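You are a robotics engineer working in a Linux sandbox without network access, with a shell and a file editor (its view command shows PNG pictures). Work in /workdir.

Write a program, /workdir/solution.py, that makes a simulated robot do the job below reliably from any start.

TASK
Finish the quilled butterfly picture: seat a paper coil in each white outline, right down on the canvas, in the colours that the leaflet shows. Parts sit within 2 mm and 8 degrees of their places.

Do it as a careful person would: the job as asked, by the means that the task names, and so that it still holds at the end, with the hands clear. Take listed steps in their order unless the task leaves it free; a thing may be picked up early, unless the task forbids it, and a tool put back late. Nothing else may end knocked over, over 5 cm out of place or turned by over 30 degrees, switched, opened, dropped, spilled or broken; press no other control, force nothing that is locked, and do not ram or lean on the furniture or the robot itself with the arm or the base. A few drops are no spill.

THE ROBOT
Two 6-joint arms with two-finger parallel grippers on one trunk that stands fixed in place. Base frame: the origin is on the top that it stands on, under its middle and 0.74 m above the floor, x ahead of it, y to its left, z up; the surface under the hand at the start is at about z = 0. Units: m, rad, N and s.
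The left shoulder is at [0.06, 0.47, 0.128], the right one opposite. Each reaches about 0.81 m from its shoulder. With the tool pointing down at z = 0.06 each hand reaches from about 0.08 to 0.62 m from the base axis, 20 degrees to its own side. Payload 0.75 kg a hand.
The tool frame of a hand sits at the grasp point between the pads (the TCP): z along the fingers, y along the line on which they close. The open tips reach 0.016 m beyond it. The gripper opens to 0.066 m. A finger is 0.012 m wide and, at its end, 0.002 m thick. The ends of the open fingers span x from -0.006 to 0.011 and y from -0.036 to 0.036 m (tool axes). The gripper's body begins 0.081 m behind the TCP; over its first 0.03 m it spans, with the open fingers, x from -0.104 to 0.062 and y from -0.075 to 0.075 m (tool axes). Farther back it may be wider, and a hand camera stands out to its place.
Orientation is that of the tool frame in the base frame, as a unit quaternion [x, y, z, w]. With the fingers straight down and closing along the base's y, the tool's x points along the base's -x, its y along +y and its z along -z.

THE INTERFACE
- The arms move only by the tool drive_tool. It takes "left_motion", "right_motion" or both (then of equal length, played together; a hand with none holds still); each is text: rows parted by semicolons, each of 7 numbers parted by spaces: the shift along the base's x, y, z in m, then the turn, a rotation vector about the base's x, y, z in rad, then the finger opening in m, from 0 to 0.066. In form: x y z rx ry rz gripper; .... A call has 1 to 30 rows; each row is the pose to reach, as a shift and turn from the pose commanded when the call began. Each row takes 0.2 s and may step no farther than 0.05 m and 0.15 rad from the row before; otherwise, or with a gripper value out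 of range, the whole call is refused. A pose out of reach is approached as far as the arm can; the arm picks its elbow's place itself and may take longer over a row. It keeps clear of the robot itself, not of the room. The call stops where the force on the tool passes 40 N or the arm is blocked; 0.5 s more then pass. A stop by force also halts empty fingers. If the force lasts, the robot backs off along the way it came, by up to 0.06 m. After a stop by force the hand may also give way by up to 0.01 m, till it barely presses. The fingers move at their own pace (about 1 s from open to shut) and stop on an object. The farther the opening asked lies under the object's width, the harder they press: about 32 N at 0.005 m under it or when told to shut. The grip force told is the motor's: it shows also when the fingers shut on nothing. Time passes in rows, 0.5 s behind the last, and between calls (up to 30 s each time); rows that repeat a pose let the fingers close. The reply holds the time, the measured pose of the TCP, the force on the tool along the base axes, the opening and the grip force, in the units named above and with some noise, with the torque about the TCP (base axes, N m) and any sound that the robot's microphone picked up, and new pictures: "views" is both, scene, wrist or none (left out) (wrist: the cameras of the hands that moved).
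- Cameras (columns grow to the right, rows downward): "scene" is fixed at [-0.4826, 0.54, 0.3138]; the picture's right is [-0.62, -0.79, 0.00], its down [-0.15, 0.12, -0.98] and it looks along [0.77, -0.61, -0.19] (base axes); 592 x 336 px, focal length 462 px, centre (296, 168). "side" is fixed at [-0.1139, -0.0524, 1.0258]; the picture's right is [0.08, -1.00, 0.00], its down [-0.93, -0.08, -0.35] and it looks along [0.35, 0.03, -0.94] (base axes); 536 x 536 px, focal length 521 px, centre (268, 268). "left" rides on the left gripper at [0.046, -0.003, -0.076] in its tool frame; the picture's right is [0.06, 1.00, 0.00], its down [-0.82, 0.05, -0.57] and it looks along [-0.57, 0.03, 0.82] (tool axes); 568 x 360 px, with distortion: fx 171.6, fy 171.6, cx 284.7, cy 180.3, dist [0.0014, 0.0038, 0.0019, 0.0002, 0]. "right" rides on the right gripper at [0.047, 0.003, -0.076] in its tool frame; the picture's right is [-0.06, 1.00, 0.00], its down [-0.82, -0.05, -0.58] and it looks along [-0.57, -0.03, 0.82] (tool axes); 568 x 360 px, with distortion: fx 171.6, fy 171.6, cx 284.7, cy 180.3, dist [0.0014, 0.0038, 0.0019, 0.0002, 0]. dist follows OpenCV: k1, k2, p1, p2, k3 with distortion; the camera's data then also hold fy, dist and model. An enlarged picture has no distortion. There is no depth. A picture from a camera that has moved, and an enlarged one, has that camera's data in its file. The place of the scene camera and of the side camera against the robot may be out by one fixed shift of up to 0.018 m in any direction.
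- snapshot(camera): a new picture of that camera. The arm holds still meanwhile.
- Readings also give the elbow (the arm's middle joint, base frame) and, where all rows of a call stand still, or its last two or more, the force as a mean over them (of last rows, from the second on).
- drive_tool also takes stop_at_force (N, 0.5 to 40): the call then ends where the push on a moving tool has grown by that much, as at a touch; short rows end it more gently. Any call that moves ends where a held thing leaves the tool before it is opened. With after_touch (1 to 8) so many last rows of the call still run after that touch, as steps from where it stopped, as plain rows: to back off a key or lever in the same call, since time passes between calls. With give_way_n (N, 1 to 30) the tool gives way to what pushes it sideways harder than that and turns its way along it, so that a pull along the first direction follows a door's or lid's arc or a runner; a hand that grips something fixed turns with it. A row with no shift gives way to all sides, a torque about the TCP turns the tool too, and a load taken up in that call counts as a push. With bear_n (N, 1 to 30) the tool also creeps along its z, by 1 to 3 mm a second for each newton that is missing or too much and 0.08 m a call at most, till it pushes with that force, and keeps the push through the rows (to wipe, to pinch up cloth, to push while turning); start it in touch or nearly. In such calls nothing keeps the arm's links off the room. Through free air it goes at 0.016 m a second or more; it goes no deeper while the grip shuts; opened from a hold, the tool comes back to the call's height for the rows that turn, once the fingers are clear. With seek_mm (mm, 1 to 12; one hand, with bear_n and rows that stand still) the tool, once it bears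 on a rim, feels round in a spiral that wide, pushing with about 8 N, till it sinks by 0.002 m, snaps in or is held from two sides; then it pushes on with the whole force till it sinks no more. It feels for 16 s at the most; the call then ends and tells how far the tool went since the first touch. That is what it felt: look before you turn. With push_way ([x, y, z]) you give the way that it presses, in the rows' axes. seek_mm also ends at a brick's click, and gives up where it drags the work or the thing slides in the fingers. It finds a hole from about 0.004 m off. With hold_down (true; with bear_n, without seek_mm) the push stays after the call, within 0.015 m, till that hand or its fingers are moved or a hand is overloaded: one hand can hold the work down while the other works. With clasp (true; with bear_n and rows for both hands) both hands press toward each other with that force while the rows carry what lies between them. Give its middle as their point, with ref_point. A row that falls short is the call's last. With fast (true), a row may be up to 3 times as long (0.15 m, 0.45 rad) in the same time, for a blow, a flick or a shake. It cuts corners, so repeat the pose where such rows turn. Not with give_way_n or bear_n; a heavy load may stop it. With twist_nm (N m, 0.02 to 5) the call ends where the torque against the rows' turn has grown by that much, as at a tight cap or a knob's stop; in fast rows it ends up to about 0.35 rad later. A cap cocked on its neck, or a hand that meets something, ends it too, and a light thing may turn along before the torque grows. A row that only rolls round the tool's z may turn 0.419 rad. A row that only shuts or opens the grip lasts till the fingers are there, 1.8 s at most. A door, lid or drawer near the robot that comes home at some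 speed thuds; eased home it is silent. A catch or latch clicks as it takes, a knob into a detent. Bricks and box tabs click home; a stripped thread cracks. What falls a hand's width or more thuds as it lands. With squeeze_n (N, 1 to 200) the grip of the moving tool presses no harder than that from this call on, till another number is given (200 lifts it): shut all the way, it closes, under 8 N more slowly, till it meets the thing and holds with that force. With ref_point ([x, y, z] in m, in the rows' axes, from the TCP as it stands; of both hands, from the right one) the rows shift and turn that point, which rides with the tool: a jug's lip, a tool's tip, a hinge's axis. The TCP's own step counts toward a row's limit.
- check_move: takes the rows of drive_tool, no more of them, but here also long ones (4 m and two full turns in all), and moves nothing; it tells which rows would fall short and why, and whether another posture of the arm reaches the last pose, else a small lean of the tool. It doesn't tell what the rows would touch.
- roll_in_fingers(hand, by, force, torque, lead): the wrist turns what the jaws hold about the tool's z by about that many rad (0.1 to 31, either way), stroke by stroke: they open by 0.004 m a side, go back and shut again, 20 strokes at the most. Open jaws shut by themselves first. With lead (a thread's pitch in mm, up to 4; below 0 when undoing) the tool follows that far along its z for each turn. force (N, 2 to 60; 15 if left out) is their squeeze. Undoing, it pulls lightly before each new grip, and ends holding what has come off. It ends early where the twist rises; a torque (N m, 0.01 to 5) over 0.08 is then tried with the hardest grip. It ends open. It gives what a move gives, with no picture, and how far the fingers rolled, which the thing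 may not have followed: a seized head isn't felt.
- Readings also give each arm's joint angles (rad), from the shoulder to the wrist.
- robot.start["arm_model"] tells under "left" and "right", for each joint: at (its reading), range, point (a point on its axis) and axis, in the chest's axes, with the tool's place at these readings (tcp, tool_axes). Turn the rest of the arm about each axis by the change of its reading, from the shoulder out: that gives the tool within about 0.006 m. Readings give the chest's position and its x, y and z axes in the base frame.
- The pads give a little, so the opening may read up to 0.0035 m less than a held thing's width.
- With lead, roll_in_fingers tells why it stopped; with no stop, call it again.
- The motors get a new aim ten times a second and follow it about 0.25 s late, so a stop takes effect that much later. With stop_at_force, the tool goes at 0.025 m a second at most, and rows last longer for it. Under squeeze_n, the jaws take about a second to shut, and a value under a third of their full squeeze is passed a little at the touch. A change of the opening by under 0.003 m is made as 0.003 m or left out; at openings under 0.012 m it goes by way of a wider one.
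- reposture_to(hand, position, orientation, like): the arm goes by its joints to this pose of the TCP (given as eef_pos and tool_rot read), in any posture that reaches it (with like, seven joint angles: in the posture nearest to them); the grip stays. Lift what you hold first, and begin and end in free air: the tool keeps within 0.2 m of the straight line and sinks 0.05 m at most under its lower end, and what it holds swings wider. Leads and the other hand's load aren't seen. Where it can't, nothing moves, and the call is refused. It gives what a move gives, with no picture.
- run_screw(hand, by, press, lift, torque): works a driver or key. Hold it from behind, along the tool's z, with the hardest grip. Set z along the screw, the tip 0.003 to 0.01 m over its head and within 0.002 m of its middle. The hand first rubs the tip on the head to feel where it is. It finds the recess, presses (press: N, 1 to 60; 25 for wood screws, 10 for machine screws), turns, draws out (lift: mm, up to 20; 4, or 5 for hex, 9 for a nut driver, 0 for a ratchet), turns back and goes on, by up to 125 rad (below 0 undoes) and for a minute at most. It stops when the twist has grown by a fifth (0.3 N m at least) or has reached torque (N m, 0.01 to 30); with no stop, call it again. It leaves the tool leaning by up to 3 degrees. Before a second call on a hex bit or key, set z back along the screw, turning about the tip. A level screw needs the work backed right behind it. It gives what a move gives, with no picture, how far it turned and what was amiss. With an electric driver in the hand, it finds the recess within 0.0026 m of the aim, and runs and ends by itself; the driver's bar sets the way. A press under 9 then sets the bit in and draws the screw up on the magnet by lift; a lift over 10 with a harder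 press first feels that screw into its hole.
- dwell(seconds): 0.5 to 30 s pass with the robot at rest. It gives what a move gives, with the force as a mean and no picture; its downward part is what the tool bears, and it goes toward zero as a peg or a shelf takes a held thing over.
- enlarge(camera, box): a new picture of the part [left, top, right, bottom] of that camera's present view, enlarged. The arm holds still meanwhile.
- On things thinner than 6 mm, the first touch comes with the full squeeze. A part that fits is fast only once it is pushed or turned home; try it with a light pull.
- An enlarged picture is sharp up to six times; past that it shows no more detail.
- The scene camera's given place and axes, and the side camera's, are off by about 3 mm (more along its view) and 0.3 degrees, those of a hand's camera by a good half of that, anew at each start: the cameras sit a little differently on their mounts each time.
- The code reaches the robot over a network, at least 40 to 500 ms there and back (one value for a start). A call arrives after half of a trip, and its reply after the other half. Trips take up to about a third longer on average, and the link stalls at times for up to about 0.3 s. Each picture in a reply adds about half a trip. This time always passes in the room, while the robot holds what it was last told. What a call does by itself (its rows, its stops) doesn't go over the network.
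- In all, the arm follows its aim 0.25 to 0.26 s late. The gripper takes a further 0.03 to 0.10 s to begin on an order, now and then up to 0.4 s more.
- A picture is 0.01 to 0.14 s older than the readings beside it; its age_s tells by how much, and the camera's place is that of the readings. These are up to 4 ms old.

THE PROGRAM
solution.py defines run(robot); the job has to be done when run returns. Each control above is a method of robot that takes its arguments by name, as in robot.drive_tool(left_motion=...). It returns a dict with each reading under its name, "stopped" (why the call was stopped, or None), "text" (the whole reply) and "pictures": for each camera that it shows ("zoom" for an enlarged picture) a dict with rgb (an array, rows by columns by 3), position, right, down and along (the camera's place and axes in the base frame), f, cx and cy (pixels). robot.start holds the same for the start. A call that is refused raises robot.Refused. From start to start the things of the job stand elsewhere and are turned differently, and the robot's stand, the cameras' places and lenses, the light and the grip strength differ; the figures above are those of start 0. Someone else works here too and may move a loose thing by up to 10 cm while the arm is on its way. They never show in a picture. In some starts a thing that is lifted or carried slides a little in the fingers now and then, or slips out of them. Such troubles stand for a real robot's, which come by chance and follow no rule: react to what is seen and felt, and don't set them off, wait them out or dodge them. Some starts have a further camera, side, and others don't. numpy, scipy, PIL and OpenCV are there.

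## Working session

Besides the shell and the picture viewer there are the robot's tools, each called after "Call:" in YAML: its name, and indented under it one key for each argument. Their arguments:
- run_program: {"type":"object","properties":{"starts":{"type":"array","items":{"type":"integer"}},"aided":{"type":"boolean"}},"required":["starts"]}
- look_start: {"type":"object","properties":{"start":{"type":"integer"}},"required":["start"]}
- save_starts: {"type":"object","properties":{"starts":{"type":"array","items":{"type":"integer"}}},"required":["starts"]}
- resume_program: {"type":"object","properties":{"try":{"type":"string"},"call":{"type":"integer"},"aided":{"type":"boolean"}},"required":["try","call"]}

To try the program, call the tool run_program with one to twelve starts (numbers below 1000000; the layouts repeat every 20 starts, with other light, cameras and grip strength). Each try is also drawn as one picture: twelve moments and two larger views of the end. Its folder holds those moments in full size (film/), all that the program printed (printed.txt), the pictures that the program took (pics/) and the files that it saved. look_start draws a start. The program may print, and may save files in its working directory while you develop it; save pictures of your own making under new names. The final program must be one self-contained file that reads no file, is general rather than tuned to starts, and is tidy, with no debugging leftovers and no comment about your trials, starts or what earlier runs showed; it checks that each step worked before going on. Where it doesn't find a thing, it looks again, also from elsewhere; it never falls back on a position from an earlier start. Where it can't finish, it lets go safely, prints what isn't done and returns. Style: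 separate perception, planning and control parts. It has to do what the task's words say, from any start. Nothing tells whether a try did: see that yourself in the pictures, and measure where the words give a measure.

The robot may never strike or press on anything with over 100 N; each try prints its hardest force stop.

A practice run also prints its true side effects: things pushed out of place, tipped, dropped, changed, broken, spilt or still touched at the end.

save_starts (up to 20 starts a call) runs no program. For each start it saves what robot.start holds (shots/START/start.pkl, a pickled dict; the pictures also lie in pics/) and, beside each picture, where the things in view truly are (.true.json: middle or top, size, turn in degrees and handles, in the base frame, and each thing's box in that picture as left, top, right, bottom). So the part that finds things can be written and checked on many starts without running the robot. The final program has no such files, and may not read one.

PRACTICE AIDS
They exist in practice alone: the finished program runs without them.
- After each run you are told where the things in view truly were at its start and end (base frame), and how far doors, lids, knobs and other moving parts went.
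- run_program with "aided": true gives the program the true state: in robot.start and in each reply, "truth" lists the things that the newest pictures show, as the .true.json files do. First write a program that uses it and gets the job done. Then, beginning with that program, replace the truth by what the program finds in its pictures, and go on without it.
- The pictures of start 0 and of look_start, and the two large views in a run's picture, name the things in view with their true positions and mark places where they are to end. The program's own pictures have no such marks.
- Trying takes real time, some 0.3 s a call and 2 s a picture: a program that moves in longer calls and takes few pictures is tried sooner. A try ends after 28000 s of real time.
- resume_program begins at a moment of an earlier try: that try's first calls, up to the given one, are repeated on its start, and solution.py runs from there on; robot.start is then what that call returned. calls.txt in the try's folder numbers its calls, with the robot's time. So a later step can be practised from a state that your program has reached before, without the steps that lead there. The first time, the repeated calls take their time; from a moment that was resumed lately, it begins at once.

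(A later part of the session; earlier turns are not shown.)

```bash
cd /workdir && ls && cat build.sh && wc -l src/* && cat src/a_base.py
```

```text
V.pkl
__pycache__
an1.py
an2.py
an3.py
an4.py
an5.py
an7.py
ba.py
ba.txt
ba2.py
build.sh
cal1.py
exp_head.py
g.npy
hy.py
kin.py
lg.py
lj.py
mont.py
pics
plot.py
ranges.py
reach.py
rect.py
runs
sheet.py
shots
showlog.py
solution.py
src
start0
t1.py
t_cal.py
t_coil.py
t_col.py
t_plan.py
t_reach.py
truth.py
v
vis0.py
#!/bin/sh
cd /workdir; cat src/a_base.py src/b_see.py src/c_coil.py src/c2_scene.py src/d_plan.py src/e_arm.py "$@" > solution.py; python3 -m py_compile solution.py
  311 src/a_base.py
  250 src/b_see.py
   74 src/c2_scene.py
   27 src/c_coil.py
  274 src/d_plan.py
   18 src/dev.py
   90 src/e_arm.py
   86 src/x1.py
   23 src/x2.py
  107 src/x3.py
   35 src/x4.py
   24 src/x5.py
   33 src/x6.py
   14 src/x7.py
   37 src/x8.py
 1403 total
"""Seats the paper coils of a quilled butterfly picture in their outlines.

The hand cameras find the canvas, whose raised outlines also serve as the target on which both arms are
calibrated. The leaflet gives the colours. Each coil is taken by its upper half, measured in the fingers,
lined up over its outline and lowered into it; a last look at every outline checks the work.

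Lengths are in metres and angles in radians. A pose is a 4 x 4 matrix.
"""
from dataclasses import dataclass, field

import cv2
import numpy as np
from scipy.ndimage import map_coordinates
from scipy.optimize import least_squares, linear_sum_assignment
from scipy.spatial import ConvexHull
from scipy.spatial.transform import Rotation

MM = 0.001
HANDS = ('left', 'right')


# ======================================================================================================
# Geometry
# ======================================================================================================

def rigid(shift=(0.0, 0.0, 0.0), turn=(0.0, 0.0, 0.0)):
    pose = np.eye(4)
    pose[:3, :3] = cv2.Rodrigues(np.array(turn, float))[0]
    pose[:3, 3] = shift
    return pose


def planar(x, y, yaw, z=0.0):
    return rigid((x, y, z), (0.0, 0.0, yaw))


def raised(pose, height):
    return rigid((0.0, 0.0, height)) @ pose


def nudged(pose, step, pivot):
    """The pose turned by step[3:] about the pivot and shifted by step[:3]."""
    return rigid(pivot + step[:3], step[3:]) @ rigid(-pivot) @ pose


def inverse(pose):
    return np.linalg.inv(pose)


def carry(pose, points):
    return np.asarray(points) @ np.swapaxes(pose[..., :3, :3], -1, -2) + (
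        pose[..., None, :3, 3] if pose.ndim > 2 else pose[:3, 3])


def turn_of(pose):
    turns = pose[..., :3, :3]
    return Rotation.from_matrix(turns.reshape(-1, 3, 3)).as_rotvec().reshape(turns.shape[:-1])


def offset(pose, goal):
    """The shift and the turn, in the base axes, that lead from pose to goal."""
    turn = goal[..., :3, :3] @ np.swapaxes(pose[..., :3, :3], -1, -2)
    return np.concatenate([goal[..., :3, 3] - pose[..., :3, 3], turn_of(turn)], -1)


def yaw_of(pose):
    return np.arctan2(pose[1, 0], pose[0, 0])


def tilt_of(pose):
    return np.arccos(np.clip(pose[2, 2], -1.0, 1.0))


def wrap(angle):
    return (angle + np.pi) % (2 * np.pi) - np.pi


def norm(vectors):
    return np.linalg.norm(vectors, axis=-1)


def unit(vectors):
    return vectors / np.maximum(norm(vectors), 1e-12)[..., None]


def heading(angle):
    return np.stack([np.cos(angle), np.sin(angle)], -1)


def at_height(points, z):
    return np.concatenate([points, np.broadcast_to(z, points.shape[:-1])[..., None]], -1)


def box_corners(xs, ys, zs):
    return np.array([(x, y, z) for x in xs for y in ys for z in zs], float)


@dataclass
class Prism:
    """An upright body: points of its contour, their outward normals, and the heights of foot and top."""
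    points: np.ndarray
    normals: np.ndarray
    foot: float
    top: float

    def corners(self):
        return np.vstack([at_height(self.points, self.foot), at_height(self.points, self.top)])

    def facing(self, eye):
        return ((eye[:2] - self.points) * self.normals).sum(1) > 0

    def silhouette(self, eye):
        """The edge that bounds the body as seen from above, its foot in front and its top behind, with normals."""
        return at_height(self.points, np.where(self.facing(eye), self.foot, self.top)), at_height(self.normals, 0.0)


class Wall(Prism):
    """A thin wall. Its sides may be as dark as the ground, so only the far edge of its top is trusted."""

    def silhouette(self, eye):
        behind = ~self.facing(eye)
        return at_height(self.points[behind], self.top), at_height(self.normals[behind], 0.0)


def round_contour(radius):
    normals = heading(np.linspace(0, 2 * np.pi, 48, endpoint=False))
    return radius * normals, normals


def drop_contour(radius, length, tip):
    """A teardrop whose round end lies about the origin and whose tip points along x."""
    flank = np.arccos((radius - tip) / length)
    back = heading(np.linspace(flank, 2 * np.pi - flank, 24))
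    front = heading(np.linspace(-flank, flank, 5))
    arc, point = radius * back, tip * front + (length, 0.0)
    points = [arc, np.linspace(arc[-1], point[0], 14)[1:-1], point, np.linspace(point[-1], arc[0], 14)[1:-1]]
    return np.vstack(points), np.vstack([back, np.tile(back[-1], (12, 1)), front, np.tile(back[0], (12, 1))])


def lens_contour(half_width, half_length, tip):
    """A leaf shape about the origin with its tips along x."""
    bulge = half_width - tip
    radius = (half_length ** 2 + bulge ** 2) / (2 * bulge)
    span = np.arcsin(half_length / radius)
    side = heading(np.pi / 2 + np.linspace(-span, span, 26)[1:-1])
    end = heading(np.linspace(np.pi / 2 + span, 3 * np.pi / 2 - span, 5))
    points = np.vstack([(radius + tip) * side - (0.0, radius - bulge), tip * end - (half_length, 0.0)])
    normals = np.vstack([side, end])
    return np.vstack([points, -points]), np.vstack([normals, -normals])


# ======================================================================================================
# The kit: shapes of the coils and the pattern of the outlines
# ======================================================================================================

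COIL_HEIGHT = 15 * MM
CANVAS_SIZE = np.array([0.24, 0.20])
CANVAS_TOP = 16.8 * MM
WALL_TOP = 22 * MM
WALL_THICKNESS = 1.06 * MM
FRAME_WIDTH = 17 * MM
FRAME_TOP = 12 * MM


@dataclass(eq=False)
class Kind:
    """A shape of coil. Its origin is the middle of its foot where it is widest."""
    name: str
    contour: object
    coil_sizes: tuple
    wall_sizes: tuple
    symmetry: int

    def __post_init__(self):
        self.body = Prism(*self.contour(*np.multiply(self.coil_sizes, MM)), 0.0, COIL_HEIGHT)
        self.wall = self.contour(*np.multiply(self.wall_sizes, MM))
        self.width = 2 * self.coil_sizes[0] * MM


ROUND = Kind('round', round_contour, (10.9,), (12.21,), 0)
PETAL = Kind('petal', drop_contour, (13.0, 31.4, 1.6), (14.31, 31.24, 2.93), 1)
WING = Kind('wing', drop_contour, (10.5, 19.9, 1.6), (11.77, 19.98, 2.94), 1)
LEAF = Kind('leaf', lens_contour, (10.4, 24.8, 1.3), (11.69, 24.78, 2.52), 2)
KINDS = (ROUND, PETAL, WING, LEAF)

# Kind, place (mm to the right of and above the middle of the canvas) and direction (degrees) of each outline.
FLOWER = np.array([-42.4, 22.4])
PATTERN = [(kind, planar(*np.multiply(place, MM), np.radians(angle), CANVAS_TOP)) for kind, place, angle in (
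    [(ROUND, FLOWER, 0)]
    + [(PETAL, FLOWER + 52.2 * heading(np.radians(a)), a + 180) for a in range(30, 360, 60)]
    + [(WING, (53.67, 57.63), -50), (WING, (99.12, 36.43), 180)]
    + [(LEAF, (47.2, -52.23), 34.8), (LEAF, (-25.33, -75.28), -10.2)])]


def wall_faces():
    """Both faces of all outline walls, in the frame of the canvas."""
    points = np.vstack([carry(pose, at_height(kind.wall[0], 0.0))[:, :2] for kind, pose in PATTERN])
    normals = np.vstack([kind.wall[1] @ pose[:2, :2].T for kind, pose in PATTERN])
    normals = np.vstack([normals, -normals])
    return Wall(np.vstack([points, points]) + normals * WALL_THICKNESS / 2, normals, CANVAS_TOP, WALL_TOP)


WALLS = wall_faces()
# The stem and the butterfly's body: raised lines that hold no coil.
TRIMMINGS = MM * np.vstack([np.linspace((-8, -30), (12, -90), 12), np.linspace((66, 20), (86, 72), 10)])

# The leaflet leans on its stand. Its origin is the middle of its foot, with x to its right and y away.
LEAFLET_CORNERS = np.array([(x, y, z) for x in (-0.21, 0.21) for y, z in ((0, 0), (0.193, 0), (0.135, 0.265), (0.193, 0.265))])


# ======================================================================================================
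# The robot's build
# ======================================================================================================

FULL_OPENING = 0.066
TIP_LENGTH = 0.016


def finger_corners(side, opening):
    """Corners of the hull of one finger, in the tool frame."""
    tip = box_corners((-0.005, 0.008), (0.0005, 0.003), (TIP_LENGTH,))
    root = box_corners((-0.024, 0.029), (0.0005, 0.036), (-0.058,))
    return (np.vstack([tip, root]) + (0.0, opening / 2, 0.0)) * (1, side, 1)


class Chain:
    """Kinematics of one arm. Joint angles and poses may come in batches."""

    def __init__(self, start, hand):
        model = start['arm_model'][hand]
        chest = np.array(start['chest position'])
        self.used = np.flatnonzero(norm(np.array(model['axis'])) > 0.5)
        self.count = len(model['axis'])
        self.zero = np.array(model['at'])[self.used]
        self.limits = np.array(model['range'])[self.used]
        self.axes = unit(np.array(model['axis'])[self.used])
        self.points = np.array(model['point'])[self.used] + chest
        self.shoulder = self.points[1]
        self.home = rigid(model['tcp'] + chest, turn_of(np.array(model['tool_axes']).T))
        self.screws = np.zeros((len(self.used), 4, 4))
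        for screw, axis, point in zip(self.screws, self.axes, self.points):
            screw[:3, :3] = np.cross(np.eye(3), axis)
            screw[:3, 3] = np.cross(point, axis)

    def frames(self, q):
        """The tool's pose, a point on each joint's axis and the directions of those axes."""
        angles = (np.asarray(q) - self.zero)[..., None, None]
        moves = np.eye(4) + np.sin(angles) * self.screws + (1 - np.cos(angles)) * (self.screws @ self.screws)
        link, points, axes = np.eye(4), [], []
        for j in range(len(self.zero)):
            link = link @ moves[..., j, :, :]
            points.append(link[..., :3, :3] @ self.points[j] + link[..., :3, 3])
            axes.append(link[..., :3, :3] @ self.axes[j])
        return link @ self.home, np.stack(points, -2), np.stack(axes, -2)

    def tool(self, q):
        return self.frames(q)[0]

    def jacobian(self, q):
        tool, points, axes = self.frames(q)
        columns = np.concatenate([np.cross(axes, tool[..., None, :3, 3] - points), axes], -1)
        return np.swapaxes(columns, -1, -2)

    def guess(self, pose):
        """A posture with the elbow up and the hand turned about as in the pose."""
        def bearing(tool):
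            wrist = tool[..., :3, 3] - 0.2 * tool[..., :3, 2] - self.shoulder
            return np.arctan2(wrist[..., 1], wrist[..., 0])

        def yaw(tool):
            return np.arctan2(-tool[..., 0, 1], tool[..., 1, 1])

        swing = wrap(bearing(pose) - bearing(self.home))
        q = np.tile(self.zero, pose.shape[:-2] + (1,))
        q[..., 0] += swing * np.sign(self.axes[0, 2])
        q[..., 5] += (yaw(pose) - yaw(self.home) - swing) * np.sign(self.axes[5, 2])
        return q

    def solve(self, pose, near=None):
        """Joint angles for the pose, and whether they reach it."""
        q = self.guess(pose) if near is None else np.array(np.broadcast_to(near, pose.shape[:-2] + (6,)))
        for _ in range(25):
            error = offset(self.tool(q), pose)
            if np.abs(error).max() < 1e-6:
                break
            jacobian = self.jacobian(q)
            transposed = np.swapaxes(jacobian, -1, -2)
            step = np.linalg.solve(transposed @ jacobian + 1e-5 * np.eye(6), transposed @ error[..., None])[..., 0]
            q = q + step / np.maximum(1.0, 2.5 * np.abs(step).max(-1, keepdims=True))
        if near is None:
            q = wrap(q)
        return q, np.abs(error).max(-1) < 1e-4

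    def gravity(self, q):
        """The torque with which the arm's weight turns each joint, roughly."""
        tool, points, axes = self.frames(q)
        shoulder, elbow, wrist = points[..., 1, :], points[..., 2, :], points[..., 4, :]
        masses = ((1, 0.8, (shoulder + elbow) / 2), (1, 0.3, elbow), (2, 0.6, (elbow + wrist) / 2),
                  (5, 0.9, 0.55 * wrist + 0.45 * tool[..., :3, 3]))
        torque = 0.0
        for last, mass, centre in masses:
            moment = np.cross(centre[..., None, :] - points, (0.0, 0.0, -9.8 * mass))
            torque = torque + (moment * axes).sum(-1) * (np.arange(6) <= last)
        return torque


def hand_pose(point, yaw, lean=0.0):
    """The tool at a point, fingers down and then leant about the line on which they close.

    The hand camera looks toward the yaw, and a positive lean swings the fingertips that way too."""
    return planar(*point[:2], yaw, point[2]) @ rigid(turn=(0.0, np.pi - lean, 0.0))
```

```bash
cd /workdir && cat src/b_see.py src/c_coil.py
```

```text
# ======================================================================================================
# Perception: pictures and the fit of known shapes to their edges
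# ======================================================================================================

def camera_pose(picture):
    axes = np.array([picture['right'], picture['down'], picture['along']]).T
    return rigid(picture['position'], turn_of(axes))


class View:
    """An enlarged picture of a hand camera, with the calibrated poses of that camera and of its tool."""

    def __init__(self, picture, hand, q, camera, tool, opening):
        self.rgb = np.asarray(picture['rgb'], np.float32)
        self.focal = float(picture['f'])
        self.centre = np.array([picture['cx'], picture['cy']], float) - 0.5
        self.hand, self.q, self.camera, self.tool = hand, q, camera, tool
        self.eye = camera[:3, 3]
        self.fingers = self.shadow([carry(tool, finger_corners(side, opening)) for side in (-1, 1)], 1.5 * MM)

    def project(self, points):
        local = (points - self.eye) @ self.camera[:3, :3]
        return self.centre + self.focal * local[..., :2] / np.maximum(local[..., 2:], 1e-3)

    def cast(self, pixels, z):
        """Where the rays through the pixels meet the level plane at that height."""
        rays = at_height((pixels - self.centre) / self.focal, 1.0) @ self.camera[:3, :3].T
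        return self.eye + rays * (z - self.eye[2]) / np.minimum(rays[..., 2:], -1e-3)

    def pixel_size(self, point):
        """The length that one pixel covers at that point."""
        return max((point - self.eye) @ self.camera[:3, 2], 0.01) / self.focal

    def shadow(self, bodies, margin=0.0):
        """Mask of what the convex bodies, given by their corners, cover of the picture."""
        mask = np.zeros(self.rgb.shape[:2], np.uint8)
        for corners in bodies:
            if ((corners - self.eye) @ self.camera[:3, 2]).max() > 0:
                hull = cv2.convexHull(np.round(np.clip(self.project(corners), -2e4, 2e4)).astype(np.int32))
                cv2.fillConvexPoly(mask, hull, 1)
                if margin:
                    width = int(2 * margin / self.pixel_size(corners[0])) + 1
                    cv2.polylines(mask, [hull], True, 1, min(width, 60))
        return mask > 0

    def sample(self, image, points, outside=0):
        """Values of an image of this view at a grid of points."""
        pixels = np.clip(self.project(points), -1e4, 1e4).astype(np.float32)
        return cv2.remap(image, pixels[..., 0], pixels[..., 1], cv2.INTER_LINEAR, borderValue=outside)

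    def shows(self, points):
        """Which of the points lie in the picture and not behind a finger."""
        return self.sample((~self.fingers).astype(np.float32), np.reshape(points, (1, -1, 3)))[0] > 0.99


@dataclass
class Fit:
    pose: np.ndarray
    pivot: np.ndarray
    information: np.ndarray
    visible: int
    matched: int

    @property
    def share(self):
        return self.matched / max(self.visible, 1)


def trace_edges(view, channel, points, normals, up, reach):
    """The sharpest nearby fall of the channel across the contour: its pixel, its direction and its strength."""
    pixels = view.project(points)
    along = view.project(points + 1e-4 * np.cross(normals, up)) - pixels
    across = unit(along[:, ::-1] * (1, -1))
    across *= np.sign(((view.project(points + 1e-4 * normals) - pixels) * across).sum(1))[:, None]
    steps = np.arange(-reach - 1.0, reach + 1.01, 0.5)
    probes = pixels[:, None] + across[:, None] * steps[:, None]
    profile = map_coordinates(channel, [probes[..., 1], probes[..., 0]], order=1, cval=np.nan)
    fall = np.nan_to_num(profile[:, :-2] - profile[:, 2:])
    steps = steps[1:-1]
    best = (fall * np.exp(-0.5 * (steps / reach) ** 2))[:, 1:-1].argmax(1) + 1
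    before, peak, after = (fall[np.arange(len(best)), best + k] for k in (-1, 0, 1))
    between = np.clip(0.5 * (before - after) / np.minimum(before - 2 * peak + after, -1e-6), -1, 1)
    visible = np.isfinite(profile[:, np.abs(np.arange(profile.shape[1]) - 2 * reach - 2) <= 4]).all(1)
    return pixels + across * (steps[best] + 0.5 * between)[:, None], across, np.where(visible, peak, np.nan)


def fit_edges(view, channel, prism, pose, pivot, spread, search, strength, tolerance):
    """Moves a prism from its expected pose onto the falling edges of the channel (NaN where hidden).

    spread says how far it may be shifted and turned about the pivot, search how far off its edges may be
    at first, strength what counts as an edge and tolerance how near an edge has to end up to match."""
    prior = np.diag(np.asarray(spread, float) ** -2)
    pixel = view.pixel_size(pivot)
    last = max(3, int(round(2 * tolerance / pixel)))
    reaches = np.round(np.geomspace(np.clip(search / pixel, last, 40), last, 6)).astype(int)
    step, fitted = np.zeros(6), pose
    for reach in reaches:
        edge, normals = prism.silhouette(carry(inverse(fitted), view.eye))
        normals = normals @ fitted[:3, :3].T
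        pixels, across, fall = trace_edges(view, channel, carry(fitted, edge), normals, fitted[:3, 2], reach)
        visible = np.isfinite(fall)
        found = np.nan_to_num(fall) > strength
        edge, pixels, across = edge[found], pixels[found], across[found]
        for _ in range(4):
            points = carry(fitted, edge)
            local = (points - view.eye) @ view.camera[:3, :3]
            error = ((view.project(points) - pixels) * across).sum(1)
            slope = np.c_[across, -(across * local[:, :2]).sum(1) / local[:, 2]] * view.focal / local[:, 2:]
            slope = slope @ view.camera[:3, :3].T
            jacobian = np.c_[slope, np.cross(points - pivot - step[:3], slope)]
            weight = 1 / (1 + (error / (0.25 * reach)) ** 2) / (reach / 3) ** 2
            information = jacobian.T @ (weight[:, None] * jacobian)
            step = step - np.linalg.solve(information + prior, jacobian.T @ (weight * error) + prior @ step)
            fitted = nudged(pose, step, pivot)
    matched = np.abs(error) < max(1.0, tolerance / pixel)
    return Fit(fitted, pivot, information, int(visible.sum()), int(matched.sum()))


def masked(channel, hidden, blur=0.6):
    return np.where(hidden, np.nan, cv2.GaussianBlur(channel, (0, 0), blur))


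def table_grid(low, high, cell, z):
    """Points of a level map whose rows run along y and whose columns run along x."""
    xs, ys = np.meshgrid(np.arange(low[0], high[0], cell), np.arange(low[1], high[1], cell))
    return at_height(np.stack([xs, ys], -1), z)


# ======================================================================================================
# Perception: the canvas, and the calibration of the arms on it
# ======================================================================================================

def wall_ridges(view):
    """Thin pale lines on a blue ground."""
    red, green, blue = np.moveaxis(cv2.GaussianBlur(view.rgb, (0, 0), 0.6), -1, 0)
    size = int(np.clip(8 * MM * view.focal / max(view.eye[2], 0.05), 2, 20)) | 1
    patch = np.ones((size + 2, size + 2), np.uint8)
    ground = (blue > 1.25 * red) & (green > 1.05 * red) & (blue > 25)
    ground = cv2.morphologyEx(ground.astype(np.uint8), cv2.MORPH_CLOSE, patch) > 0
    ridges = cv2.morphologyEx(view.rgb.min(2), cv2.MORPH_TOPHAT, patch)
    return np.clip(ridges - 10, 0, 50) * (ground & ~view.fingers)


def match_canvas(view, centre, radius, yaws, heights, cell):
    """The level pose near the centre at which the pattern covers most of the pale lines."""
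    ridges, half = wall_ridges(view), int(0.135 / cell)
    size = radius + half * cell
    templates = []
    for yaw in yaws:
        template = np.zeros((2 * half + 1,) * 2, np.float32)
        cells = np.round(WALLS.points @ planar(0, 0, yaw)[:2, :2].T / cell).astype(int) + half
        template[cells[:, 1], cells[:, 0]] = 1
        templates.append(cv2.GaussianBlur(template, (0, 0), 1.0))
    best = (-1.0, None)
    for z in heights:
        grid = table_grid(centre - size, centre + size, cell, WALL_TOP - 2 * MM + z)
        lines = cv2.GaussianBlur(view.sample(ridges, grid), (0, 0), 1.0)
        for yaw, template in zip(yaws, templates):
            scores = cv2.matchTemplate(lines, template, cv2.TM_CCORR) / np.sqrt((lines ** 2).sum() + 1)
            _, score, _, (column, row) = cv2.minMaxLoc(scores)
            if score > best[0]:
                best = (score, planar(*grid[row + half, column + half, :2], yaw, z))
    return best[1]


def fit_canvas(view, pose, spread, search, bodies=()):
    """The pose of the canvas from the edges of its walls, or None. The bodies may hide some of them."""
    channel = masked(view.rgb[..., 0], view.fingers | view.shadow(bodies, 0.8 * MM))
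    walls = carry(pose, at_height(WALLS.points, WALL_TOP))
    shown = view.shows(walls)
    if shown.sum() < 60:
        return None
    pivot = walls[shown].mean(0)
    fit = fit_edges(view, channel, WALLS, pose, pivot, spread, search, 10.0, 0.3 * MM)
    return fit if fit.matched > 40 and fit.share > 0.55 else None


def spreads(shift, height, tilt, yaw):
    return np.array([shift, shift, height, tilt, tilt, yaw])


class Calibration:
    """Offsets of the joints and of the hand cameras, and the canvas pose, fitted to sightings of the canvas."""
    ARM_SPREAD = np.r_[0.02, 0.02, 0.02, 0.05, 0.04, 0.05, [2 * MM] * 3, [0.003] * 3]
    CANVAS_SPREAD = np.array([0.2, 0.2, 0.5, 1.5 * MM])
    MODEL_ERROR = spreads(0.4 * MM, 0.4 * MM, 0.003, 0.003)

    def __init__(self, chains, mounts):
        self.chains, self.mounts = chains, mounts
        self.spread = np.r_[self.ARM_SPREAD, self.ARM_SPREAD, self.CANVAS_SPREAD]
        self.expected = np.zeros(len(self.spread))
        self.values = self.expected.copy()
        self.sightings = {hand: [] for hand in HANDS}

    def arm_values(self, hand, values=None):
        return (self.values if values is None else values)[12 * HANDS.index(hand):][:12]

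    def offsets(self, hand):
        return self.arm_values(hand)[:6]

    def mount(self, hand, values=None):
        mine = self.arm_values(hand, values)
        return rigid(mine[6:9], mine[9:]) @ self.mounts[hand]

    @property
    def canvas(self):
        return planar(*self.values[24:])

    def view(self, hand, picture, near, opening):
        chain = self.chains[hand]
        q = chain.solve(camera_pose(picture) @ inverse(self.mounts[hand]), near)[0]
        tool = chain.tool(q + self.offsets(hand))
        return View(picture, hand, q, tool @ self.mount(hand), tool, opening)

    def add(self, view, fit):
        if not any(self.sightings.values()):
            self.expected[24:27] = self.values[24:27] = *fit.pose[:2, 3], yaw_of(fit.pose)
        covariance = np.linalg.inv(fit.information + 1e-3 * np.eye(6)) + np.diag(self.MODEL_ERROR ** 2)
        whitening = np.linalg.inv(np.linalg.cholesky(covariance))
        seen = rigid(fit.pivot)
        self.sightings[view.hand].append((view.q, inverse(view.camera) @ seen, inverse(fit.pose) @ seen, whitening))
        self.values = least_squares(self._residuals, self.values, x_scale=self.spread, loss='soft_l1',
                                    f_scale=2.0, max_nfev=12, ftol=1e-4).x

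    def _residuals(self, values):
        parts = [(values - self.expected) / self.spread]
        for hand, sightings in self.sightings.items():
            if sightings:
                q, in_camera, on_canvas, whitening = map(np.array, zip(*sightings))
                cameras = self.chains[hand].tool(q + self.arm_values(hand, values)[:6]) @ self.mount(hand, values)
                errors = offset(cameras @ in_camera, planar(*values[24:]) @ on_canvas)
                parts.append((whitening @ errors[..., None]).ravel())
        return np.concatenate(parts)


def sight_canvas(view, expected, bodies=()):
    """Fits the canvas near its expected pose, or anywhere in front of the robot if there is none."""
    loose = spreads(0.02, 0.02, 0.06, 0.06)
    if expected is None:
        expected = match_canvas(view, np.array([0.28, 0.0]), 0.22, np.radians(np.arange(0, 360, 4)),
                                (-0.015, 0.0, 0.015), 2.5 * MM)
    else:
        fit = fit_canvas(view, expected, loose, 2.5 * MM, bodies)
        if fit and fit.share > 0.7:
            return fit
    pose = match_canvas(view, expected[:2, 3], 0.045, yaw_of(expected) + np.radians(np.arange(-6, 7, 2)),
                        np.arange(-0.024, 0.025, 0.006), 1.5 * MM)
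    return fit_canvas(view, pose, loose, 5 * MM, bodies)


# ======================================================================================================
# Perception: coils
# ======================================================================================================

# Shares of red, green and blue in each colour of paper.
PAPERS = {'yellow': (0.52, 0.39, 0.09), 'orange': (0.575, 0.295, 0.13), 'pink': (0.46, 0.22, 0.32),
          'purple': (0.32, 0.20, 0.48), 'green': (0.27, 0.54, 0.19)}


def chroma(rgb, blur=0.8):
    smooth = cv2.GaussianBlur(rgb, (0, 0), blur) + 3
    return smooth / smooth.sum(-1, keepdims=True)


def fit_coil(view, kind, colour, pose, spread, search, bodies=()):
    """The pose of a coil from its silhouette, starting from the expected pose."""
    shares = chroma(view.rgb)
    hidden = view.fingers | view.shadow(bodies)
    inside = shares[view.shadow([carry(pose, kind.body.corners())]) & ~hidden]
    inside = inside[norm(inside - PAPERS[colour]) < 0.09]
    if len(inside) < 20:
        return None
    channel = np.where(hidden, np.nan, -norm(shares - np.median(inside, 0)))
    return fit_edges(view, channel, kind.body, pose, carry(pose, (0.0, 0.0, COIL_HEIGHT / 2)), spread, search,
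                     0.012, 0.5 * MM)
```

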